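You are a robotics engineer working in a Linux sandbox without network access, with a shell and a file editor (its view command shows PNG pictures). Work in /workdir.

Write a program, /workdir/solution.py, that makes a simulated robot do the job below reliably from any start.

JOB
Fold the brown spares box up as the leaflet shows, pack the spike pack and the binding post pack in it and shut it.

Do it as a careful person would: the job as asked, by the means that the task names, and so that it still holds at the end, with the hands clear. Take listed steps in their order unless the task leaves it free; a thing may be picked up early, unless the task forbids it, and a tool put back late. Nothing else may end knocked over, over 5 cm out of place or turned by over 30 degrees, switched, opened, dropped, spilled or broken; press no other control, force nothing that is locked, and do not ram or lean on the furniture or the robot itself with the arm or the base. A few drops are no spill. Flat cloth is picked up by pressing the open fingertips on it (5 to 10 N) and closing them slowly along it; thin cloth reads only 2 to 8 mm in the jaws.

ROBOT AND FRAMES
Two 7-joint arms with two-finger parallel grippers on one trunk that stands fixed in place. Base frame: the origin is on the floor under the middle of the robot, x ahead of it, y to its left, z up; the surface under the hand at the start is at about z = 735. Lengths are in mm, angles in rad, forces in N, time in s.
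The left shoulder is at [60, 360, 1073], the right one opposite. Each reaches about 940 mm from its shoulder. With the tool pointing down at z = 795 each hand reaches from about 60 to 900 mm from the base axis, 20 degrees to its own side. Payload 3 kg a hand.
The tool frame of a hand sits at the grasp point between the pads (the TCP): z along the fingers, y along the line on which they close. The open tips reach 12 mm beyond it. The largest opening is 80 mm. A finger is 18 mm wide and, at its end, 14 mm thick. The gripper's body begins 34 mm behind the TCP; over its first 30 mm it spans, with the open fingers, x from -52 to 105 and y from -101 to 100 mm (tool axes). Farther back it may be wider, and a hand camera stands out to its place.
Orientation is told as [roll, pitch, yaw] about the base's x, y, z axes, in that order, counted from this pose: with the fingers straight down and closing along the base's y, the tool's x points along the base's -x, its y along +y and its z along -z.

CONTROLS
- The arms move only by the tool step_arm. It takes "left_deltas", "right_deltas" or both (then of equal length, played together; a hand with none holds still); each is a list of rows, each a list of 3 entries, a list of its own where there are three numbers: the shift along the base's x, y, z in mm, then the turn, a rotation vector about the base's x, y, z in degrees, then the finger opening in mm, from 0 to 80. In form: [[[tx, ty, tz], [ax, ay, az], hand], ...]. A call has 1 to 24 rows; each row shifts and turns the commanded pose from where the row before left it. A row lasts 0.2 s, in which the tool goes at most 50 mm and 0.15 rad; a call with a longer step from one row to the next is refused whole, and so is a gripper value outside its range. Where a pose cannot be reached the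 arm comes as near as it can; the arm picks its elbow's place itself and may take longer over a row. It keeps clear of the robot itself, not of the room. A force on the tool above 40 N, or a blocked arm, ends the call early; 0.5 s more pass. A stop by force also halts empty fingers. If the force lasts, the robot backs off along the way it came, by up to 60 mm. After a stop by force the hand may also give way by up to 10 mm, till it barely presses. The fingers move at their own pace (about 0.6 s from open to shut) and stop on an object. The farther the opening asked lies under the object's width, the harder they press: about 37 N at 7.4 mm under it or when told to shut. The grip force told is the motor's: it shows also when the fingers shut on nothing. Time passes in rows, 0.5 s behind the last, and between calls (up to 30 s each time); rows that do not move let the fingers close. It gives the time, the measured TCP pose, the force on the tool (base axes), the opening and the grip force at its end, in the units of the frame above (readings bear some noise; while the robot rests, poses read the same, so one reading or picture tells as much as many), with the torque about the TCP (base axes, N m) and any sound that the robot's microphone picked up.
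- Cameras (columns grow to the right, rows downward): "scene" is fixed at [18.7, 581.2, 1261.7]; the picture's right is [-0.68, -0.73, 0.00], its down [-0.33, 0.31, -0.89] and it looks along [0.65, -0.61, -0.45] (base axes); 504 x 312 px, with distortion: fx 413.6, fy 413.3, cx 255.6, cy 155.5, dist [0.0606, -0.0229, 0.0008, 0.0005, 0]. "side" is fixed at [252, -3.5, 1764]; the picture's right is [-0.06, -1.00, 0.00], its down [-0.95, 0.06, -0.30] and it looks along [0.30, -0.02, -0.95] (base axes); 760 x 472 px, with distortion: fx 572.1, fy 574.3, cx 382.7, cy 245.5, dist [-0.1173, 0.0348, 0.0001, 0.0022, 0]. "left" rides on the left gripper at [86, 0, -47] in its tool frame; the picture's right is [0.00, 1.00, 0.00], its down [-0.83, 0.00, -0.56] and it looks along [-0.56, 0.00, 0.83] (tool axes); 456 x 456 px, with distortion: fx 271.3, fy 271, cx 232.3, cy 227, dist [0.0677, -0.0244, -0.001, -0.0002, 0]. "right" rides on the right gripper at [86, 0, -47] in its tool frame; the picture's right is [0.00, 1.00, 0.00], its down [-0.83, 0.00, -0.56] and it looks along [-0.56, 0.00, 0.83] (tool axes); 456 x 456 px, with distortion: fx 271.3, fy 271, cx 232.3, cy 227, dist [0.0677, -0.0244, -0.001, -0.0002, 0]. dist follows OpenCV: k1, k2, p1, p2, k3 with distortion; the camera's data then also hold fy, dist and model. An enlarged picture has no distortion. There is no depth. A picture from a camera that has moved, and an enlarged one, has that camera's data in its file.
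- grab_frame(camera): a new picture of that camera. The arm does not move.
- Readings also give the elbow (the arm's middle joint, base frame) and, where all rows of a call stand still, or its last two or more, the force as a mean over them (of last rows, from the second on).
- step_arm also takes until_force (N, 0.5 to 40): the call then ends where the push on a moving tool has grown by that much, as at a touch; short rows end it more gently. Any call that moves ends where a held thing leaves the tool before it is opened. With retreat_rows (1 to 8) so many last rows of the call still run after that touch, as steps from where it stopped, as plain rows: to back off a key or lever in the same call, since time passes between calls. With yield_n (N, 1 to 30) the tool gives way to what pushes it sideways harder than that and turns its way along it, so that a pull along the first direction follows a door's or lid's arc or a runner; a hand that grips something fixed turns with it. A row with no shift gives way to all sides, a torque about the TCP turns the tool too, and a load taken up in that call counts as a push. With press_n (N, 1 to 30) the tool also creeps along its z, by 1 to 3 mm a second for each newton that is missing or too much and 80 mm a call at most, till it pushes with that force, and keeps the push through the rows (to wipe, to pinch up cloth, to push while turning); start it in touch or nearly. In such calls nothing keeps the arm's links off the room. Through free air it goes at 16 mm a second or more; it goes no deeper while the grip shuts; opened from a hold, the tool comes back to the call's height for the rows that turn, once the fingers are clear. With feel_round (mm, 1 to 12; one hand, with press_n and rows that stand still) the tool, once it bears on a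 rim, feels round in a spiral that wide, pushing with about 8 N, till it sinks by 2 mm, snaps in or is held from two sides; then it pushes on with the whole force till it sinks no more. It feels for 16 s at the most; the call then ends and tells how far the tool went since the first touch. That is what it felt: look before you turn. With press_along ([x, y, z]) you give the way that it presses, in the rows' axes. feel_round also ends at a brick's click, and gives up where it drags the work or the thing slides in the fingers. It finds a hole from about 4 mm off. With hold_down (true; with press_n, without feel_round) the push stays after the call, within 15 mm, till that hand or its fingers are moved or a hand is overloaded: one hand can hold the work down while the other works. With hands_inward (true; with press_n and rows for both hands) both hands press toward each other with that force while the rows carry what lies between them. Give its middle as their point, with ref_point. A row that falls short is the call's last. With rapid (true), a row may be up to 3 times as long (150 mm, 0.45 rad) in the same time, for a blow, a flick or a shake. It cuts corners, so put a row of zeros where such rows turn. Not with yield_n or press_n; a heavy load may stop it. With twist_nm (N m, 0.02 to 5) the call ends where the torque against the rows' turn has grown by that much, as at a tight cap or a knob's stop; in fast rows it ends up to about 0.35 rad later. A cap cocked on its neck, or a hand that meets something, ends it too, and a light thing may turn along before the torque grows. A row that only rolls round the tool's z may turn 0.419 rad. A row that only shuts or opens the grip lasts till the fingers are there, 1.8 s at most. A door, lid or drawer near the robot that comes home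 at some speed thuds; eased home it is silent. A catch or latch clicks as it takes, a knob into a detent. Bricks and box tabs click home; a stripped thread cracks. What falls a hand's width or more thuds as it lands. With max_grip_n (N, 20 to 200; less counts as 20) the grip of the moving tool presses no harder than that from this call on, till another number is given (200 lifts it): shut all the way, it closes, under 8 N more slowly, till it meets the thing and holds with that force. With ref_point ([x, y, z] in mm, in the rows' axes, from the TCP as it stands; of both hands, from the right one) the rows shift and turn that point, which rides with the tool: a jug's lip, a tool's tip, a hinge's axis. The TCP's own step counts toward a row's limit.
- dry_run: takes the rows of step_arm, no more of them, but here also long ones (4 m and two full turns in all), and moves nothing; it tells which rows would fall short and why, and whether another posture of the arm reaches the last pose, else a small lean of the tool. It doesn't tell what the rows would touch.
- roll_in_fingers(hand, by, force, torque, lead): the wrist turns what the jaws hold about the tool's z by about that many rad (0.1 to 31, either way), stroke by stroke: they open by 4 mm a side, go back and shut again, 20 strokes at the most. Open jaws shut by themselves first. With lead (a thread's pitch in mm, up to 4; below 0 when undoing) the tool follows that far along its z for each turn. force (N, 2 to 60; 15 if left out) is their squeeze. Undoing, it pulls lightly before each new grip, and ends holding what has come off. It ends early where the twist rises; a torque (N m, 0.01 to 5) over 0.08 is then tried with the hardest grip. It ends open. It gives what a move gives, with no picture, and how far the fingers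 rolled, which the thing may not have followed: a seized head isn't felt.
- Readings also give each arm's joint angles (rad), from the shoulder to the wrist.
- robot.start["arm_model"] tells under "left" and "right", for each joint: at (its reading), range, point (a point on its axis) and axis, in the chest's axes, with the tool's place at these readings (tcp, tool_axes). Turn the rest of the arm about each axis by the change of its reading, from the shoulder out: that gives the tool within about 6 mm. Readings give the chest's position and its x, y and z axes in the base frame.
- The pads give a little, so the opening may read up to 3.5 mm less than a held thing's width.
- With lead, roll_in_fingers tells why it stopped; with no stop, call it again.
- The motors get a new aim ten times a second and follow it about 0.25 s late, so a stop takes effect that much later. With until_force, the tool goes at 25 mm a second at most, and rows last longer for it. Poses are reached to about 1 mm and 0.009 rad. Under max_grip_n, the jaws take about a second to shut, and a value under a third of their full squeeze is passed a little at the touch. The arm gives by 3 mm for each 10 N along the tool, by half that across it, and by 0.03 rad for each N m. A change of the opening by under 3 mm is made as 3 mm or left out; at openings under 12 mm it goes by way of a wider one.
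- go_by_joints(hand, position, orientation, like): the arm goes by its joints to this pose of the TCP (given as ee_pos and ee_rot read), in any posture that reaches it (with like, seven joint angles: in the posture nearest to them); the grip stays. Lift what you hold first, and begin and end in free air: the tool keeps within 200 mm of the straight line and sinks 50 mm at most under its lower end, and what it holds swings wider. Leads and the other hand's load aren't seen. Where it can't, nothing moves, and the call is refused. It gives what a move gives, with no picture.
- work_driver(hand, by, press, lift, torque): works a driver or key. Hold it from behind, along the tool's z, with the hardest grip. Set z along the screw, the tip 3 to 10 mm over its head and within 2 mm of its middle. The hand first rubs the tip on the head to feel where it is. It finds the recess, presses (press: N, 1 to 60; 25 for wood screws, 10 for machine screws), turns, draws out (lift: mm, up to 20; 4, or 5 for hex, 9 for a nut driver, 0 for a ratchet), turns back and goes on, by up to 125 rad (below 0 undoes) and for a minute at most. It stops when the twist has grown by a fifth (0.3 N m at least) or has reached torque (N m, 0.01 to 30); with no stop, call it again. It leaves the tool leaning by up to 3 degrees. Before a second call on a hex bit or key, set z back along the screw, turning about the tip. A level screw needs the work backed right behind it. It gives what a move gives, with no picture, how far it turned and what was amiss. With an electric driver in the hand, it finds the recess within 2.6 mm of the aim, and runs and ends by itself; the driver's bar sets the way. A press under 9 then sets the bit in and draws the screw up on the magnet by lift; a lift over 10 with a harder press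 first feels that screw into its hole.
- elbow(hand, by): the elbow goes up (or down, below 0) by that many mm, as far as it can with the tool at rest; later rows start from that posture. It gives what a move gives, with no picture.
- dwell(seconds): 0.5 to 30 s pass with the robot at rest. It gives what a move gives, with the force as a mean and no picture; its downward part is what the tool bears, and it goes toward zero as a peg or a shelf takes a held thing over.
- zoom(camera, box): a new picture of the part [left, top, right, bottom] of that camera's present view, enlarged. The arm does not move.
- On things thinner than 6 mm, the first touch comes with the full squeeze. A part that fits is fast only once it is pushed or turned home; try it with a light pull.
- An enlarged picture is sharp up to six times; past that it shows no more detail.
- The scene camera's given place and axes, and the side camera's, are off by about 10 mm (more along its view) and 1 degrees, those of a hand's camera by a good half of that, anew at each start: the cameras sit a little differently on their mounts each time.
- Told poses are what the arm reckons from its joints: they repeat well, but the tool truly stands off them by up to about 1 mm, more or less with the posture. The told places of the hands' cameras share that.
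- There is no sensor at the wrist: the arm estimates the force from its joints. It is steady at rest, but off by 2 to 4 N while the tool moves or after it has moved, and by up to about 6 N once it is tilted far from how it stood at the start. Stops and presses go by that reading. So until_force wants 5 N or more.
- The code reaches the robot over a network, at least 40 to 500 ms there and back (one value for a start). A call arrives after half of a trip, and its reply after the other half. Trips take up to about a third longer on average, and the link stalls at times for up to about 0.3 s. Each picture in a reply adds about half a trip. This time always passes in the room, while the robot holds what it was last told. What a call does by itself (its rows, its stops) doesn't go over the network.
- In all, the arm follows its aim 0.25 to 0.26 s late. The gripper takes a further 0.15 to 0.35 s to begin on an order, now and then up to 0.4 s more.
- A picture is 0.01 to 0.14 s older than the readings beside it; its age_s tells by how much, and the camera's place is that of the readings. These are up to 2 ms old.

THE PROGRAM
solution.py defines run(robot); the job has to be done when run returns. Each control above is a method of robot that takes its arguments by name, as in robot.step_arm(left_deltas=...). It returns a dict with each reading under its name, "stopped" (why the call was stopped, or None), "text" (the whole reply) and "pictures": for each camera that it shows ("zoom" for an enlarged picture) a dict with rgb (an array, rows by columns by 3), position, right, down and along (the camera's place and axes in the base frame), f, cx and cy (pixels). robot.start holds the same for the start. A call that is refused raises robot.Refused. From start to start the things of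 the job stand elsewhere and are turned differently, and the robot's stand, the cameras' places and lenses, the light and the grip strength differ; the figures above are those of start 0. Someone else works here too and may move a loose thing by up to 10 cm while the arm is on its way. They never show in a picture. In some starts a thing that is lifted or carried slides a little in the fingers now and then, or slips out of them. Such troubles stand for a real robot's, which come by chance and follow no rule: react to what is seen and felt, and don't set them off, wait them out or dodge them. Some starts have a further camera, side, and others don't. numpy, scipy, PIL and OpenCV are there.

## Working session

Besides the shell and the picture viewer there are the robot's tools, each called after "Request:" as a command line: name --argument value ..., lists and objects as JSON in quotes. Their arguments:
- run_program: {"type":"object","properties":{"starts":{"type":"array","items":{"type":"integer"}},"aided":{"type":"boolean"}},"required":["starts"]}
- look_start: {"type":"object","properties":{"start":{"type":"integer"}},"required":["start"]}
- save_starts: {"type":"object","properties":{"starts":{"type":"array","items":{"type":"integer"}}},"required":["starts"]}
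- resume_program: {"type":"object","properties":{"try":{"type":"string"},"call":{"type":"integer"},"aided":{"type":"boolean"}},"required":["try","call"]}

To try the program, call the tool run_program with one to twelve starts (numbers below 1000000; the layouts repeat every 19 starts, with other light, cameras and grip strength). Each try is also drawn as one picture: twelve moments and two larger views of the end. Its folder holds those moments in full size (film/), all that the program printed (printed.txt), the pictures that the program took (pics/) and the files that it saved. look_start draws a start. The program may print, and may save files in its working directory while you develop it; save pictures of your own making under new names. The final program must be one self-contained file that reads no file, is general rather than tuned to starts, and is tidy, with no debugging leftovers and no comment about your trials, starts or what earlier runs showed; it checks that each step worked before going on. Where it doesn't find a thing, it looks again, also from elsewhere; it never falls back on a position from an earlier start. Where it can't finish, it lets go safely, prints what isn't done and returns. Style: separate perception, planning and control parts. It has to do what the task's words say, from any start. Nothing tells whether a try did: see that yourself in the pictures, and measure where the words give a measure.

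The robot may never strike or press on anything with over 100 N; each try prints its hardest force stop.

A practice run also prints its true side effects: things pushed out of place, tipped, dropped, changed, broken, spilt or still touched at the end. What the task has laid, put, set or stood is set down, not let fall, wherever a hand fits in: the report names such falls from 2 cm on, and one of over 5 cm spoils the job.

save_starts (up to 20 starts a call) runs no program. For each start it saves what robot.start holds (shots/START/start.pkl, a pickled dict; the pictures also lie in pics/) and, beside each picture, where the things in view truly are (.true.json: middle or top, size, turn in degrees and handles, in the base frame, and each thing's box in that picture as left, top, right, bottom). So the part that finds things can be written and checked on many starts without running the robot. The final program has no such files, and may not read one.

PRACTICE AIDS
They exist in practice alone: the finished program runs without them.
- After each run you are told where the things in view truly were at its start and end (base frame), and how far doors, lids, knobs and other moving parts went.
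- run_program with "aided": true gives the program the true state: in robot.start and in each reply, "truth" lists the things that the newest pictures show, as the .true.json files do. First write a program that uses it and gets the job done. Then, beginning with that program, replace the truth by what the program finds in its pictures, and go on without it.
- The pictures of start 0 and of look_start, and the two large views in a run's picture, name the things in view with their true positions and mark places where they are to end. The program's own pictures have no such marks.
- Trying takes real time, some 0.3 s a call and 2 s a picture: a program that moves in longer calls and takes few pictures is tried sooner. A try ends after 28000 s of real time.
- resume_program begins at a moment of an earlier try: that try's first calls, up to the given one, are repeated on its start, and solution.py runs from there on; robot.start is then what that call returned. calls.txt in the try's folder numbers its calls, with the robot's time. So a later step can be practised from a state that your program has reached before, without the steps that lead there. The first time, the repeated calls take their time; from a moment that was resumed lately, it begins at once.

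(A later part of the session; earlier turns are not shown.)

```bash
        """Start a flat panel if need be, then fold it over."""
        self.arms.rise('right', 100)
        self.approach('right', crease.hover(100))
        if self.box.folds[name] < 8:
            self.do('right', plan_first_bend(crease, behind, first_angles))
            self.box.expect(name, 0.35 * first_angles[-1], 8)
            self.do('right', [flight(crease.hover())])
            self.look(['right'])
            if self.box.folds[name] < 6:
                return
        strokes = plan_fold(crease, self.box.folds[name], top, opening)
        self.do('right', strokes)
        self.box.expect(name, min(0.57 * top, 95), 5)

    def fold_sides(self):
        for sx in (1, -1):
            name, ears, top = side_name(sx), [ear_name(sx, sy) for sy in (1, -1)], [167]

            def fold():
                self.hold(INNER_WALL_HOLD)
                if self.box.folds[name] > 70:
                    top[0] += 6
                self.bend_and_fold(name, side_crease(sx), 11, (10, 20, 31, 42), top[0], 80)

            def check():
                for crease in [name] + ears:
                    self.box.doubt[crease] = 5
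                self.overlook([{name: a, **dict.fromkeys(ears, -20 if a > 80 else 0)} for a in range(0, 112, 4)],
                              *[angles(ear, -60, 10, 7) for ear in ears])

            self.repeat(f'folding the {name}', lambda: self.box.folds[name] > 85, fold, check)

    def fold_ears(self):
        for hand, sy, hold in (('right', -1, INNER_WALL_HOLD), ('left', 1, EARS_HOLD)):
            for sx in (1, -1):
                name = ear_name(sx, sy)

                def fold():
                    self.hold(hold)
                    self.let_go(hand)
                    self.arms.rise(hand, 80)
                    self.approach(hand, ear_pose(hand, sx, sy, -18, 32, 64, 110))
                    self.do(hand, plan_ear(hand, sx, sy))
                    self.box.expect(name, 86, 2)

                def check():
                    self.overlook([{name: a} for a in (86, -40, -20, 0, 20)])

                self.repeat(f'folding the {name}', lambda: self.box.folds[name] > 70, fold, check)

    def grip_side(self):
        if self.holding.get('right') == 'side':
            return
        self.let_go('right')
        self.arms.rise('right', 90)
        self.approach('right', side_grip_pose(-95, 110, 44))
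        self.holding['right'] = 'side'
        self.do('right', plan_side_grip())
        if not 1.0 < self.arms.opening('right') < 9:
            raise Trouble('the side is not in the fingers')

    def expect_front(self, wall, top, inner, doubt):
        for name, angle in (('front wall', wall), ('wall top', top), ('inner wall', inner)):
            self.box.expect(name, angle, doubt)

    def lock_front(self):
        def roll():
            self.grip_side()
            self.arms.rise('left', 100)
            self.approach('left', tool((0, 170, 110), DOWN, 66))
            if self.box.folds['front wall'] < 30:
                self.do('left', plan_first_bend(INNER_WALL_CREASE, 14, (12, 24, 36)))
                self.expect_front(1, 1, 4, 3)
                self.do('left', plan_front_wall())
                self.expect_front(51, 33, 6, 8)
                self.look(['left'])
            self.holding['left'] = 'front wall'
            self.arms.clicks = 0
            self.do('left', plan_roll_over() + plan_tab_slide())
            if self.arms.opening('left') > 12:
                raise Trouble('the inner wall did not close up to the front wall')
            self.do('left', [Stroke([wall_pinch(height)], 2, rest=3) for height in (11, 8, 5, 2, -1)])
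            if self.arms.clicks < 2:
                raise Trouble('the tabs did not click home')
            self.expect_front(90, 88, 92, 0)

        def check():
            if 'left' not in self.holding:
                names = ('front wall', 'wall top', 'inner wall')
                self.overlook([dict(zip(names, a)) for a in ((0, 0, 0), (25, 15, 5), (51, 33, 6), (52, 57, 45),
                                                             (90, 88, 92))])

        self.repeat('locking the front wall', lambda: self.box.folds['front wall'] > 80, roll, check)

    # ---------------------------------------------------------------- the lid

    def grip_front(self):
        if self.holding.get('left') == 'front wall':
            return
        self.let_go('left')
        self.arms.rise('left', 100)
        self.approach('left', wall_pinch(110)._replace(grip=44))
        self.holding['left'] = 'front wall'
        self.do('left', [flight(wall_pinch(62), step=25)._replace(poses=[wall_pinch(62)._replace(grip=44)]),
                         Stroke([wall_pinch(14)._replace(grip=44)], 8, guard=14), gripping(0, rest=5),
                         Stroke([wall_pinch(2)], 3, rest=2)])
        if not 5 < self.arms.opening('left') < 13:
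            raise Trouble('the front wall is not in the fingers')

    def draw_tray(self):
        """Draw the tray by its front wall to where the left hand reaches the back wall."""
        self.grip_front()
        self.let_go('right')
        for _ in range(TRIES):
            self.overlook()
            place, goal = self.box.place, work_place(self.box.place, self.bench.edge, LID_REACHES)
            if self.lies_at(goal):
                break
            aim = self.arms.aim['left']
            held = Pose(place.from_base(aim.position), place.axes.T @ aim.axes)
            self.arms.move({'left': [goal.carry(held), Pose(), Pose()]}, 6, 1)
            self.box.place = goal

    def crease_flap(self):
        def fold():
            self.draw_tray()
            self.bend_and_fold('flap', FLAP_CREASE, 14, (10, 20, 30, 36), 100, 50)

        def check():
            self.box.doubt['flap'] = 5
            self.arms.rise('right', 110)
            self.do('right', [flight(FLAP_CREASE.hover(130))])
            self.look(['right'], angles('flap', 0, 100))

        self.repeat('creasing the flap', lambda: self.box.folds['flap'] > 46, fold, check)

    def crease_wings(self):
        for sx in (-1, 1):
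            name, top = wing_name(sx), [168]

            def fold():
                self.arms.rise('right', 100)
                self.do('right', [flight(tool((0, -280, 120), outward('right', 4)))])
                self.hold(WINGS_HOLD)
                if self.box.folds[name] > 70:
                    top[0] += 6
                self.bend_and_fold(name, wing_crease(sx), 14, (10, 20, 30, 36), top[0], 50)

            def check():
                self.box.doubt[name] = 5
                self.arms.rise('right', 110)
                self.do('right', [flight(tool((0, -310, 150), outward('right', 4), 80))])
                self.look(['right'], angles(name, 0, 120))

            self.repeat(f'creasing the {name}', lambda: self.box.folds[name] > 86, fold, check)

    def hold_wall_top(self, lean):
        if self.holding.get('left') == 'wall top':
            return
        self.let_go('left')
        self.arms.rise('left', 100)
        self.approach('left', wall_top_pose(130, 0))
        self.holding['left'] = 'wall top'
        self.do('left', plan_wall_top_hold(lean))

    def look_at_lid(self):
        self.let_go('left')
        self.do('left', [flight(LID_LOOKOUT)])
        for name in ('back wall', 'lid', 'flap'):
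            self.box.doubt[name] = 5
        self.look(['left'], [{'back wall': wall, 'lid': lid} for wall, lid in LID_STATES], angles('flap', 40, 90, 10))

    def raise_back(self):
        def lift():
            self.hold_wall_top(25)
            self.do('right', plan_lid_lift(75))
            self.do('right', [flight(tool((0, -370, 160), outward('right', 25)))])

        self.repeat('raising the back wall', lambda: self.box.folds['back wall'] > 10, lift, self.look_at_lid)

    def shut(self):
        def close():
            self.hold_wall_top(30)
            self.do('right', plan_lid_raise())
            self.holding.pop('left')
            self.do('left', [flight(wall_top_pose(85, 30)), flight(flap_push(150, 170, 15))])
            self.box.expect('back wall', 90, 2)
            self.box.expect('lid', 34, 5)
            self.look(['left'])
            self.do('right', plan_lid_lowering())
            self.box.expect('back wall', 87, 3)
            self.box.expect('lid', 71, 5)
            self.look(['left'])
            for hand, strokes in plan_tucking():
                self.do(hand, strokes)

        self.repeat('shutting the lid', lambda: self.box.folds['lid'] > 85, close, self.look_at_lid)


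def run(robot):
    job = Job(robot)
    steps = job.steps()
    for number, (_, step) in enumerate(steps):
        try:
            step()
        except (Trouble, robot.Refused) as trouble:
            print(f'Stopped: {trouble}. Not done: ' + '; '.join(name for name, _ in steps[number:]))
            break
    else:
        print('The box is folded up, packed and shut.')
    job.back_off()
EOF
cat >> src/c_plan.py <<'EOF'


LID_LOOKOUT = tool((0, 190, 200), outward('left', 15), 80)
LID_STATES = [(wall, lid) for wall in (0, 10, 20, 35, 50, 65, 88) for lid in (0, 10, 25, 40, 55, 75, 92)]


EOF
cat > src/z_dev.py <<'EOF'


# ======================================================================== DEV HARNESS
import pickle, base64, time, traceback
SH={'left side':'far side','right side':'near side','left front ear':'far front ear','right front ear':'near front ear','left back ear':'far back ear','right back ear':'near back ear','front wall':'front wall','wall top':'wall top','inner wall':'inner wall','back wall':'back wall','lid':'lid','lid flap':'flap','left lid wing':'far wing','right lid wing':'near wing'}
AB={'far side':'FS','near side':'NS','far front ear':'FF','near front ear':'NF','far back ear':'FB','near back ear':'NB','front wall':'FW','wall top':'WT','inner wall':'IW','back wall':'BW','lid':'LID','flap':'FL','far wing':'FWG','near wing':'NWG'}
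PIV={'far side':(91.5,0),'near side':(-91.5,0),'front wall':(0,86.7),'back wall':(0,-86),'lid':(0,-137),'flap':(0,-300),'wall top':(0,138),'inner wall':(0,145),'far wing':(87,-220),'near wing':(-87,-220)}
_print=print
LOG=open('log.txt','w')
def print(*a): _print(*a); log('PRINT',*a)
def log(*a): _print(*a,file=LOG); LOG.flush()
class Spy:
    def __init__(s,r,n0): s.r=r; s.Refused=r.Refused; s.n=n0; s.T={}; s.fresh=set(); s.start=r.start; s.job=None; s.clock=0; s.note(r.start)
    def note(s,r):
        s.fresh=set(); s.clock=r.get('clock',s.clock)
        for t in r.get('truth') or []:
            k=t['name'].replace('brown spares box ',''); k=SH.get(k,k); s.T[k]=t; s.fresh.add(k)
    def true_place(s):
        T=s.T
        if 'brown spares box' not in T: return None
        a=[(0,0.3)]; w=[T['brown spares box']['centre'][:2]]
        for k,p in PIV.items():
            if k in s.fresh and T[k]['pivot'][2]<738.5: a.append(p); w.append(T[k]['pivot'][:2])
        a=np.array(a,float); w=np.array(w,float); da=a-a.mean(0); dw=w-w.mean(0); y0=T['brown spares box']['yaw']-180
        H=np.array([np.sum(da*dw),np.sum(da[:,0]*dw[:,1]-da[:,1]*dw[:,0])])+1e4*vec(cos(y0),sin(y0))
        yaw=math.degrees(math.atan2(H[1],H[0]))
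        return Place(*(w.mean(0)-rot('z',yaw)[:2,:2]@a.mean(0)),yaw)
    def ang(s): return ' '.join(f"{AB[k]}{'=' if k in s.fresh else '~'}{s.T[k]['now']:.0f}" for k in AB if k in s.T and abs(s.T[k]['now'])>1.5)
    def __getattr__(s,name):
        f=getattr(s.r,name)
        def g(**k):
            r=f(**k); s.n+=1; s.note(r)
            if name in('step_arm','dwell'):
                p=s.true_place() or s.job.box.place or BASE; out=f'[{s.n}] {r["clock"]:.0f}s'
                for h in HANDS:
                    if h+'_deltas' in k or name=='dwell':
                        R=Rotation.from_euler('xyz',r[h+'_ee_rot']).as_matrix()@DOWN
                        q=p.from_base(vec(*r[h+'_ee_pos'])+R[:,2]*12); F=p.axes.T@vec(*r[h+'_force'])
                        out+=' %s(%.0f,%.0f,%.1f) F%.0f,%.0f,%.0f w%.0f g%.0f'%(h[0].upper(),*q,*F,r[h+'_opening'],r[h+'_grasp_force'])
                log('   ',out,'|',s.ang(),'| box %.0f %.0f %.1f'%p)
                for ln in r['text'].split('\n'):
                    if re.search('stopped|heard|out of reach|short',ln) and 'stops so far' not in ln: log('    !!',ln[:170])
            return r
        return g
class DevJob(Job):
    def __init__(s,r): super().__init__(r); s.spy=r; r.job=s; s.meta=[]
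    def view(s,hand):
        v=super().view(hand); v.n=s.spy.n
        s.meta.append(dict(n=s.spy.n,hand=hand,solids=np.array(list(s.arms.solids(hand))),mount=s.cameras[hand].mount.copy(),cast=s.cameras[hand].cast,place=s.box.place and tuple(s.box.place),folds=dict(s.box.folds),doubt=dict(s.box.doubt),true=s.spy.true_place() and tuple(s.spy.true_place()),tf={k:s.spy.T[k]['now'] for k in AB if k in s.spy.T},packs={k:(*s.spy.T[k]['centre'],s.spy.T[k]['yaw']) for k in PACK_SIZE if k in s.spy.T}))
        return v
    def report(s,tag):
        t=s.spy.true_place(); p=s.box.place
        e='err %.1f %.1f %.1f'%(p.x-t.x,p.y-t.y,p.yaw-t.yaw) if t and p else ''
        fo=' '.join(f"{AB[k]}{s.box.folds[k]:.0f}"+(f"/{s.spy.T[k]['now']:.0f}" if k in s.spy.T else '') for k in AB if s.box.doubt[k]>0)
        log(f'  [{s.spy.n}] {tag} at %.0f %.0f %.1f'%(p or BASE),e,'q',' '.join('%.2f'%q for q in QS),fo); QS.clear()
    def look(s,hands,*c):
        try: return super().look(hands,*c)
        finally: s.report('LOOK '+''.join(h[0] for h in hands))
    def see_pack(s,v,name):
        f=super().see_pack(v,name); r=find_pack(v,name); t=s.spy.T.get(name)
        if r: log('    pack',v.n,name[:5],np.round((f or r)[0]),'miss %.1f'%(f or r)[1],'OK' if f else 'no',t and (t['centre'],wrap(t['yaw'],180)))
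        return f
QS=[]
_fit=BoxEstimate.fit
def fit(self,*a,**k):
    q=_fit(self,*a,**k); QS.append(q); return q
BoxEstimate.fit=fit
def get_state(j): return dict(cams={h:(c.mount,c.cast) for h,c in j.cameras.items()},place=j.box.place and tuple(j.box.place),folds=j.box.folds,doubt=j.box.doubt,bench=j.bench and (j.bench.edge,np.minimum(j.bench.distance,250).astype(np.uint8)),packs={k:tuple(v) for k,v in j.packs.items()},holding={h:(v if isinstance(v,str) else tuple(v)) for h,v in j.holding.items()},aim={h:tuple(v) for h,v in j.arms.aim.items()},T=j.spy.T)
def set_state(j,d):
    for h,(m,c) in d['cams'].items(): j.cameras[h].mount,j.cameras[h].cast=m,c
    j.box.place=Place(*d['place']); j.box.folds=d['folds']; j.box.doubt=d['doubt']
    j.bench=Bench.__new__(Bench); j.bench.edge,j.bench.distance=d['bench'][0],d['bench'][1].astype(float)
    j.packs={k:Place(*v) for k,v in d['packs'].items()}; j.holding={h:(v if isinstance(v,str) else Hold(*v)) for h,v in d['holding'].items()}
    j.arms.aim={h:Pose(*v) for h,v in d['aim'].items()}; j.spy.T={**d['T'],**j.spy.T}
def run(robot):
    import zlib
    first,n0=(RESUME[0],RESUME[1]) if RESUME else (0,0)
    spy=Spy(robot,n0)
    if 'left_ee_pos' not in spy.start: spy.start=robot.dwell(seconds=.5); spy.n+=1
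    job=DevJob(spy)
    if RESUME: set_state(job,pickle.loads(zlib.decompress(base64.b64decode(RESUME[2]))))
    steps=job.steps()
    try:
        for i,(name,step) in enumerate(steps):
            if i<first: continue
            if i>LAST: break
            if i: pickle.dump((i,spy.n,get_state(job)),open(f'state{i}.pkl','wb'))
            log(f'==== {i} {name} call {spy.n}'); step(); job.report('end of step')
            if i==0: log('  edge',job.bench.edge,'mounts',[c.mount.round(1) for c in job.cameras.values()],'tray',job.tray_place(),'lid',job.lid_place())
        else: print('DONE',spy.clock); job.back_off()
    except (Trouble,robot.Refused) as e:
        print(f'FAILED in {i} {name}: {e}'[:200]); job.back_off()
    except Exception:
        print(traceback.format_exc()[-700:])
    finally: pickle.dump(job.meta,open('meta.pkl','wb'))
EOF
cat > build.py <<'EOF'
"""python3 build.py final | dev [last] | resume RUN STEP [last]"""
import sys,pickle,zlib,base64,glob
parts=['a_model','b_see','c_plan','d_ctl','e_job']
s=''.join(open(f'/workdir/src/{p}.py').read().rstrip('\n')+'\n\n\n' for p in parts).rstrip('\n')+'\n'
open('/workdir/core.py','w').write(s)
mode=sys.argv[1]
if mode!='final':
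    res=None; a=sys.argv[2:]
    if mode=='resume':
        d=glob.glob(f'/workdir/runs/{a[0]}*')[0]; i,n,st=pickle.load(open(f'{d}/state{a[1]}.pkl','rb')); a=a[2:]
        res=(i,n,base64.b64encode(zlib.compress(pickle.dumps(st))).decode()); print('try',d.split('/')[-1],'call',n)
    s+=open('/workdir/src/z_dev.py').read()+f'\nLAST={int(a[0]) if a else 99}\nRESUME={res!r}\n'
    import os
    if os.path.exists('/workdir/src/zz_extra.py'): s+=open('/workdir/src/zz_extra.py').read()
open('/workdir/solution.py','w').write(s); compile(s,'solution.py','exec')
EOF
python3 build.py dev && python3 -m pyflakes core.py 2>&1 | head; python3 -V
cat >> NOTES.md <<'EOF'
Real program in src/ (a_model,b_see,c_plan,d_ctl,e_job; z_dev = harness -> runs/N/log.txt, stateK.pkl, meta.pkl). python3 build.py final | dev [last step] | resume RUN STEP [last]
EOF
```

```text
python3.13: No module named pyflakes
Python 3.13.15
```

Request:
run_program --starts '[0,1,4,6]' --aided true

```text
start 0: the program ran to its end; ended at 736 s after 416 calls; force stops 2, the hardest at 40 N; side effects: none; picture: runs/064_start0/film.png
truly, at the start (base frame, mm): brown spares box middle [650.0, -81.0, 736.0], turned 177.0 degrees; spike pack middle [758.0, 241.0, 746.0], turned 121.0 degrees; brown spares box inside top [650.0, -83.0, 738.0], turned 177.0 degrees; binding post pack middle [526.0, 225.0, 746.0], turned 145.0 degrees; brown spares box right back ear middle [526.0, -186.0, 736.0], turned to 0.0 degrees (shut 90.0, open 0.0); brown spares box right lid wing middle [530.0, -297.0, 736.0], turned to 0.0 degrees (shut 90.0, open 0.0); oak diffuser block middle [580.0, 545.0, 760.0], turned -85.0 degrees; brown spares box back wall middle [643.0, -193.0, 736.0],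 turned to -0.0 degrees (shut 90.0, open 0.0); brown spares box right side middle [533.0, -74.0, 736.0], turned to 0.0 degrees (shut 90.0, open 0.0); brown spares box lid middle [637.0, -300.0, 736.0], turned to 0.0 degrees (shut 90.0, open 0.0); brown spares box inner wall middle [660.0, 88.0, 736.0], turned to -0.0 degrees (shut 90.0, open 0.0); cherry diffuser block middle [705.0, 545.0, 775.0], turned -86.0 degrees; brown spares box right front ear middle [540.0, 38.0, 736.0], turned to -0.0 degrees (shut 90.0, open 0.0); brown spares box lid flap middle [630.0, -402.0, 736.0], turned to 0.0 degrees (shut 90.0, open 0.0); brown spares box wall top middle [658.0, 60.0, 736.0], turned to -0.0 degrees (shut 90.0, open 0.0); oak diffuser block middle [580.0, 625.0, 780.0], turned -90.0 degrees
truly, at the end (base frame, mm): brown spares box middle [592.0, -58.0, 736.0], turned 179.0 degrees; spike pack middle [758.0, 241.0, 746.0], turned 121.0 degrees; brown spares box inside top [592.0, -59.0, 738.0], turned 179.0 degrees; binding post pack middle [624.0, -37.0, 749.0], turned 90.0 degrees; brown spares box lid flap middle [587.0, -341.0, 849.0], turned to 53.3 degrees (shut 90.0, open 0.0); brown spares box wall top middle [594.0, 26.0, 788.0], turned to 81.5 degrees (shut 90.0, open 0.0); brown spares box inner wall middle [594.0, 22.0, 763.0], turned to 97.6 degrees (shut 90.0, open 0.0); brown spares box front wall middle [594.0, 29.0, 762.0], turned to 89.5 degrees (shut 90.0, open 0.0); brown spares box right front ear middle [531.0, 27.0, 763.0], turned to 89.6 degrees (shut 90.0, open 0.0); brown spares box left front ear middle [656.0, 24.0, 762.0], turned to 89.6 degrees (shut 90.0, open 0.0); brown spares box left side middle [684.0, -59.0, 762.0], turned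 to 89.8 degrees (shut 90.0, open 0.0); brown spares box right side middle [500.0, -56.0, 762.0], turned to 89.0 degrees (shut 90.0, open 0.0); brown spares box right back ear middle [527.0, -141.0, 762.0], turned to 87.0 degrees (shut 90.0, open 0.0); brown spares box left back ear middle [654.0, -144.0, 762.0], turned to 86.7 degrees (shut 90.0, open 0.0); brown spares box lid middle [589.0, -265.0, 790.0], turned to 9.6 degrees (shut 90.0, open 0.0); brown spares box back wall middle [590.0, -169.0, 744.0], turned to 18.0 degrees (shut 90.0, open 0.0)
truly, parts that move: brown spares box right back ear turns from 90 (shut) to 0 (open) degrees: 0 at the start, -68.4 to 147.3 on the way, 87 at the end; brown spares box right lid wing turns from 90 (shut) to 0 (open) degrees: 0 at the start, 0 to 166 on the way, 93.6 at the end; brown spares box back wall turns from 90 (shut) to 0 (open) degrees: -0 at the start, -0.6 to 18.3 on the way, 18 at the end; brown spares box right side turns from 90 (shut) to 0 (open) degrees: 0 at the start, 0 to 159.3 on the way, 89 at the end; brown spares box lid turns from 90 (shut) to 0 (open) degrees: 0 at the start, -0.1 to 25.9 on the way, 9.6 at the end; brown spares box inner wall turns from 90 (shut) to 0 (open) degrees: -0 at the start, -0.1 to 109 on the way, 97.6 at the end; brown spares box right front ear turns from 90 (shut) to 0 (open) degrees: -0 at the start, -68.1 to 143.9 on the way, 89.6 at the end; brown spares box lid flap turns from 90 (shut) to 0 (open) degrees: 0 at the start, 0 to 97.2 on the way, 53.3 at the end
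folding the far side: stopped in row 4 (right hand): the force on the tool passed its limit at 40 N (the readings are from after the stop); the commanded pose is now the measured one
folding the near side: stopped in row 3 (right hand): the force on the tool passed its limit at 40 N (the readings are from after the stop); the commanded pose is now the measured one
packing the binding post pack: the binding post pack was not found
packing the binding post pack: the binding post pack was not found
packing the binding post pack: the binding post pack was not found
FAILED in 8 pack the two packs: packing the binding post pack: no success in 4 tries

start 1: the program ran to its end; ended at 623 s after 298 calls; force stops 3, the hardest at 43 N; side effects: none; picture: runs/064_start1/film.png
truly, at the start (base frame, mm): brown spares box middle [686.0, -162.0, 736.0], turned 163.0 degrees; spike pack middle [844.0, 124.0, 746.0], turned -135.0 degrees; brown spares box inside top [685.0, -163.0, 738.0], turned 163.0 degrees; binding post pack middle [633.0, 112.0, 746.0], turned 3.0 degrees; brown spares box back wall middle [652.0, -269.0, 736.0], turned to -0.0 degrees (shut 90.0, open 0.0); oak diffuser block middle [680.0, 395.0, 760.0], turned -85.0 degrees; brown spares box right back ear middle [541.0, -234.0, 736.0], turned to 0.0 degrees (shut 90.0, open 0.0); brown spares box right side middle [574.0, -127.0, 736.0], turned to 0.0 degrees (shut 90.0, open 0.0); brown spares box lid middle [620.0, -371.0, 736.0], turned to 0.0 degrees (shut 90.0, open 0.0); brown spares box left back ear middle [764.0, -303.0, 736.0], turned to 0.0 degrees (shut 90.0, open 0.0); brown spares box right lid wing middle [517.0, -343.0, 736.0], turned to 0.0 degrees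 (shut 90.0, open 0.0); cherry diffuser block middle [805.0, 395.0, 775.0], turned -86.0 degrees; brown spares box left side middle [797.0, -197.0, 736.0], turned to 0.0 degrees (shut 90.0, open 0.0); oak diffuser block middle [680.0, 475.0, 780.0], turned -90.0 degrees; brown spares box left lid wing middle [721.0, -406.0, 736.0], turned to 0.0 degrees (shut 90.0, open 0.0); brown spares box right front ear middle [607.0, -20.0, 736.0], turned to -0.0 degrees (shut 90.0, open 0.0)
truly, at the end (base frame, mm): brown spares box middle [638.0, -99.0, 736.0], turned -177.0 degrees; spike pack middle [759.0, 177.0, 746.0], turned 180.0 degrees; brown spares box inside top [638.0, -101.0, 738.0], turned -177.0 degrees; binding post pack middle [627.0, 176.0, 746.0], turned 0.0 degrees; brown spares box inner wall middle [634.0, -4.0, 791.0], turned to 51.9 degrees (shut 90.0, open 0.0); brown spares box wall top middle [633.0, 20.0, 778.0], turned to 57.3 degrees (shut 90.0, open 0.0); brown spares box front wall middle [634.0, 4.0, 756.0], turned to 48.6 degrees (shut 90.0, open 0.0); brown spares box right front ear middle [572.0, -17.0, 762.0], turned to 87.3 degrees (shut 90.0, open 0.0); brown spares box left front ear middle [697.0, -12.0, 762.0], turned to 86.9 degrees (shut 90.0, open 0.0); brown spares box lid middle [648.0, -318.0, 737.0], turned to -0.0 degrees (shut 90.0, open 0.0); brown spares box lid flap middle [653.0, -420.0, 737.0], turned to -0.0 degrees (shut 90.0, open 0.0); brown spares box right lid wing middle [542.0, -326.0, 737.0], turned to 0.1 degrees (shut 90.0, open 0.0); brown spares box right side middle [547.0, -103.0, 762.0], turned to 90.2 degrees (shut 90.0, open 0.0); brown spares box left lid wing middle [755.0, -317.0, 737.0], turned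 to 0.1 degrees (shut 90.0, open 0.0); brown spares box back wall middle [643.0, -211.0, 737.0], turned to 0.0 degrees (shut 90.0, open 0.0); brown spares box right back ear middle [579.0, -187.0, 762.0], turned to 85.4 degrees (shut 90.0, open 0.0)
truly, parts that move: brown spares box back wall turns from 90 (shut) to 0 (open) degrees: -0 at the start, -1.5 to 0.1 on the way, 0 at the end; brown spares box right back ear turns from 90 (shut) to 0 (open) degrees: 0 at the start, -70 to 144.2 on the way, 85.4 at the end; brown spares box right side turns from 90 (shut) to 0 (open) degrees: 0 at the start, -0.1 to 159.8 on the way, 90.2 at the end; brown spares box lid turns from 90 (shut) to 0 (open) degrees: 0 at the start, -0.6 to 0.5 on the way, -0 at the end; brown spares box left back ear turns from 90 (shut) to 0 (open) degrees: 0 at the start, -38.6 to 146.8 on the way, 86.8 at the end; brown spares box right lid wing turns from 90 (shut) to 0 (open) degrees: 0 at the start, 0 to 0.1 on the way, 0.1 at the end; brown spares box left side turns from 90 (shut) to 0 (open) degrees: 0 at the start, 0 to 151 on the way, 89.8 at the end; brown spares box left lid wing turns from 90 (shut) to 0 (open) degrees: 0 at the start, 0 to 0.1 on the way, 0.1 at the end
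locking the front wall: the inner wall did not close up to the front wall
locking the front wall: stopped in row 3 (left hand): the force on the tool passed its limit at 43 N (the readings are from after the stop); the commanded pose is now the measured one
locking the front wall: stopped in row 3 (left hand): the force on the tool passed its limit at 43 N (the readings are from after the stop); the commanded pose is now the measured one
locking the front wall: stopped in row 3 (left hand): the force on the tool passed its limit at 41 N (the readings are from after the stop); the commanded pose is now the measured one
FAILED in 4 roll the front wall over and lock its tabs: locking the front wall: no success in 4 tries

start 4: the program ran to its end; ended at 535 s after 302 calls; force stops 5, the hardest at 46 N; side effects: none; picture: runs/064_start4/film.png
truly, at the start (base frame, mm): brown spares box middle [514.0, -276.0, 736.0], turned 151.0 degrees; spike pack middle [533.0, 135.0, 746.0], turned -153.0 degrees; brown spares box inside top [513.0, -277.0, 738.0], turned 151.0 degrees; binding post pack middle [560.0, 37.0, 746.0], turned 142.0 degrees; brown spares box right front ear middle [466.0, -121.0, 736.0], turned to -0.0 degrees (shut 90.0, open 0.0); brown spares box inner wall middle [596.0, -127.0, 736.0], turned to -0.0 degrees (shut 90.0, open 0.0); brown spares box wall top middle [582.0, -152.0, 736.0], turned to -0.0 degrees (shut 90.0, open 0.0); brown spares box back wall middle [459.0, -374.0, 736.0], turned to -0.0 degrees (shut 90.0, open 0.0); brown spares box left back ear middle [562.0, -430.0, 736.0], turned to 0.0 degrees (shut 90.0, open 0.0); brown spares box front wall middle [568.0, -177.0, 736.0], turned to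 -0.0 degrees (shut 90.0, open 0.0); brown spares box lid middle [408.0, -468.0, 736.0], turned to 0.0 degrees (shut 90.0, open 0.0); brown spares box left lid wing middle [499.0, -522.0, 736.0], turned to 0.0 degrees (shut 90.0, open 0.0); brown spares box left side middle [616.0, -332.0, 736.0], turned to 0.0 degrees (shut 90.0, open 0.0); brown spares box right side middle [411.0, -219.0, 736.0], turned to 0.0 degrees (shut 90.0, open 0.0); brown spares box right back ear middle [357.0, -317.0, 736.0], turned to 0.0 degrees (shut 90.0, open 0.0); brown spares box right lid wing middle [312.0, -419.0, 736.0], turned to 0.0 degrees (shut 90.0, open 0.0)
truly, at the end (base frame, mm): brown spares box middle [500.0, -272.0, 736.0], turned 178.0 degrees; spike pack middle [533.0, 135.0, 746.0], turned -153.0 degrees; brown spares box inside top [500.0, -274.0, 738.0], turned 178.0 degrees; binding post pack middle [609.0, 43.0, 746.0], turned 180.0 degrees; brown spares box inner wall middle [504.0, -178.0, 789.0], turned to 56.0 degrees (shut 90.0, open 0.0); brown spares box wall top middle [505.0, -153.0, 778.0], turned to 57.0 degrees (shut 90.0, open 0.0); brown spares box front wall middle [504.0, -169.0, 756.0], turned to 48.4 degrees (shut 90.0, open 0.0); brown spares box right front ear middle [441.0, -185.0, 762.0], turned to 87.2 degrees (shut 90.0, open 0.0); brown spares box left front ear middle [565.0, -190.0, 762.0], turned to 87.5 degrees (shut 90.0, open 0.0); brown spares box lid middle [491.0, -492.0, 737.0], turned to -0.0 degrees (shut 90.0, open 0.0); brown spares box lid flap middle [487.0, -594.0, 736.0], turned to 0.0 degrees (shut 90.0, open 0.0); brown spares box right lid wing middle [384.0, -491.0, 737.0], turned to 0.3 degrees (shut 90.0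, open 0.0); brown spares box right side middle [409.0, -269.0, 762.0], turned to 90.1 degrees (shut 90.0, open 0.0); brown spares box left lid wing middle [598.0, -499.0, 737.0], turned to 0.1 degrees (shut 90.0, open 0.0); brown spares box left side middle [591.0, -276.0, 762.0], turned to 90.4 degrees (shut 90.0, open 0.0); brown spares box back wall middle [496.0, -385.0, 737.0], turned to 0.0 degrees (shut 90.0, open 0.0)
truly, parts that move: brown spares box right front ear turns from 90 (shut) to 0 (open) degrees: -0 at the start, -68.4 to 147 on the way, 87.2 at the end; brown spares box inner wall turns from 90 (shut) to 0 (open) degrees: -0 at the start, -0.1 to 102.6 on the way, 56 at the end; brown spares box wall top turns from 90 (shut) to 0 (open) degrees: -0 at the start, -0.4 to 98.4 on the way, 57 at the end; brown spares box back wall turns from 90 (shut) to 0 (open) degrees: -0 at the start, -0.9 to 0.3 on the way, 0 at the end; brown spares box left back ear turns from 90 (shut) to 0 (open) degrees: 0 at the start, -68.7 to 148.4 on the way, 86 at the end; brown spares box front wall turns from 90 (shut) to 0 (open) degrees: -0 at the start, -0.1 to 90.6 on the way, 48.4 at the end; brown spares box lid turns from 90 (shut) to 0 (open) degrees: 0 at the start, -0.5 to 0.3 on the way, -0 at the end; brown spares box left lid wing turns from 90 (shut) to 0 (open) degrees: 0 at the start, 0 to 0.1 on the way, 0.1 at the end
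laying out: stopped in row 6 (right hand): the force on the tool passed its limit at 40 N (the readings are from after the stop); the commanded pose is now the measured one
folding the near side: stopped in row 2 (right hand): the force on the tool passed its limit at 40 N (the readings are from after the stop); the commanded pose is now the measured one
locking the front wall: the inner wall did not close up to the front wall
locking the front wall: stopped in row 3 (left hand): the force on the tool passed its limit at 45 N (the readings are from after the stop); the commanded pose is now the measured one
locking the front wall: stopped in row 4 (left hand): the force on the tool passed its limit at 46 N (the readings are from after the stop); the commanded pose is now the measured one
locking the front wall: stopped in row 3 (left hand): the force on the tool passed its limit at 46 N (the readings are from after the stop); the commanded pose is now the measured one
FAILED in 4 roll the front wall over and lock its tabs: locking the front wall: no success in 4 tries

start 6: the program ran to its end; ended at 499 s after 277 calls; force stops 3, the hardest at 46 N; side effects: none; picture: runs/064_start6/film.png
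truly, at the start (base frame, mm): brown spares box middle [590.0, -136.0, 736.0], turned 179.0 degrees; spike pack middle [610.0, 122.0, 746.0], turned -73.0 degrees; brown spares box inside top [590.0, -137.0, 738.0], turned 179.0 degrees; binding post pack middle [762.0, 206.0, 746.0], turned 168.0 degrees; oak diffuser block middle [630.0, 445.0, 760.0], turned -85.0 degrees; brown spares box right back ear middle [471.0, -246.0, 736.0], turned to 0.0 degrees (shut 90.0, open 0.0); brown spares box back wall middle [588.0, -248.0, 736.0], turned to -0.0 degrees (shut 90.0, open 0.0); brown spares box right side middle [472.0, -134.0, 736.0], turned to -0.0 degrees (shut 90.0, open 0.0); brown spares box right lid wing middle [479.0, -357.0, 736.0], turned to 0.0 degrees (shut 90.0, open 0.0); cherry diffuser block middle [755.0, 445.0, 775.0], turned -86.0 degrees; oak diffuser block middle [630.0, 525.0, 780.0], turned -90.0 degrees; brown spares box lid middle [586.0, -355.0, 736.0], turned to 0.0 degrees (shut 90.0, open 0.0); brown spares box inner wall middle [592.0, 34.0, 736.0], turned to -0.0 degrees (shut 90.0, open 0.0); brown spares box wall top middle [592.0, 5.0, 736.0], turned to -0.0 degrees (shut 90.0, open 0.0); brown spares box right front ear middle [474.0, -21.0, 736.0], turned to -0.0 degrees (shut 90.0, open 0.0); brown spares box left back ear middle [705.0, -249.0, 736.0], turned to 0.0 degrees (shut 90.0, open 0.0)
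truly, at the end (base frame, mm): brown spares box middle [594.0, -136.0, 736.0], turned -179.0 degrees; spike pack middle [613.0, 140.0, 746.0], turned 0.0 degrees; brown spares box inside top [594.0, -138.0, 738.0], turned -179.0 degrees; binding post pack middle [762.0, 206.0, 746.0], turned 168.0 degrees; brown spares box inner wall middle [593.0, -39.0, 791.0], turned to 51.5 degrees (shut 90.0, open 0.0); brown spares box wall top middle [592.0, -15.0, 777.0], turned to 56.9 degrees (shut 90.0, open 0.0); brown spares box front wall middle [592.0, -32.0, 755.0], turned to 47.0 degrees (shut 90.0, open 0.0); brown spares box right front ear middle [530.0, -52.0, 762.0], turned to 86.8 degrees (shut 90.0, open 0.0); brown spares box left front ear middle [655.0, -50.0, 762.0], turned to 86.3 degrees (shut 90.0, open 0.0); brown spares box lid middle [596.0, -355.0, 737.0], turned to -0.0 degrees (shut 90.0, open 0.0); brown spares box lid flap middle [597.0, -458.0, 736.0], turned to -0.0 degrees (shut 90.0, open 0.0); brown spares box left lid wing middle [703.0, -357.0, 737.0], turned to 0.1 degrees (shut 90.0, open 0.0); brown spares box right lid wing middle [489.0, -360.0, 737.0], turned to 0.1 degrees (shut 90.0, open 0.0); brown spares box right side middle [502.0, -137.0, 762.0], turned to 89.6 degrees (shut 90.0, open 0.0); brown spares box left side middle [685.0, -135.0, 762.0], turned to 89.3 degrees (shut 90.0, open 0.0); brown spares box back wall middle [595.0, -248.0, 737.0], turned to 0.0 degrees (shut 90.0, open 0.0)
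truly, parts that move: brown spares box right back ear turns from 90 (shut) to 0 (open) degrees: 0 at the start, -71.7 to 143.6 on the way, 85.4 at the end; brown spares box back wall turns from 90 (shut) to 0 (open) degrees: -0 at the start, -1.6 to 0.1 on the way, 0 at the end; brown spares box right side turns from 90 (shut) to 0 (open) degrees: -0 at the start, -0 to 160.4 on the way, 89.6 at the end; brown spares box right lid wing turns from 90 (shut) to 0 (open) degrees: 0 at the start, 0 to 0.1 on the way, 0.1 at the end; brown spares box lid turns from 90 (shut) to 0 (open) degrees: 0 at the start, -0.6 to 0.5 on the way, -0 at the end; brown spares box inner wall turns from 90 (shut) to 0 (open) degrees: -0 at the start, -0 to 94.5 on the way, 51.5 at the end; brown spares box wall top turns from 90 (shut) to 0 (open) degrees: -0 at the start, -0.4 to 98.1 on the way, 56.9 at the end; brown spares box right front ear turns from 90 (shut) to 0 (open) degrees: -0 at the start, -71.4 to 146.4 on the way, 86.8 at the end
locking the front wall: the inner wall did not close up to the front wall
locking the front wall: stopped in row 3 (left hand): the force on the tool passed its limit at 43 N (the readings are from after the stop); the commanded pose is now the measured one
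locking the front wall: stopped in row 3 (left hand): the force on the tool passed its limit at 46 N (the readings are from after the stop); the commanded pose is now the measured one
locking the front wall: stopped in row 3 (left hand): the force on the tool passed its limit at 43 N (the readings are from after the stop); the commanded pose is now the measured one
FAILED in 4 roll the front wall over and lock its tabs: locking the front wall: no success in 4 tries
```

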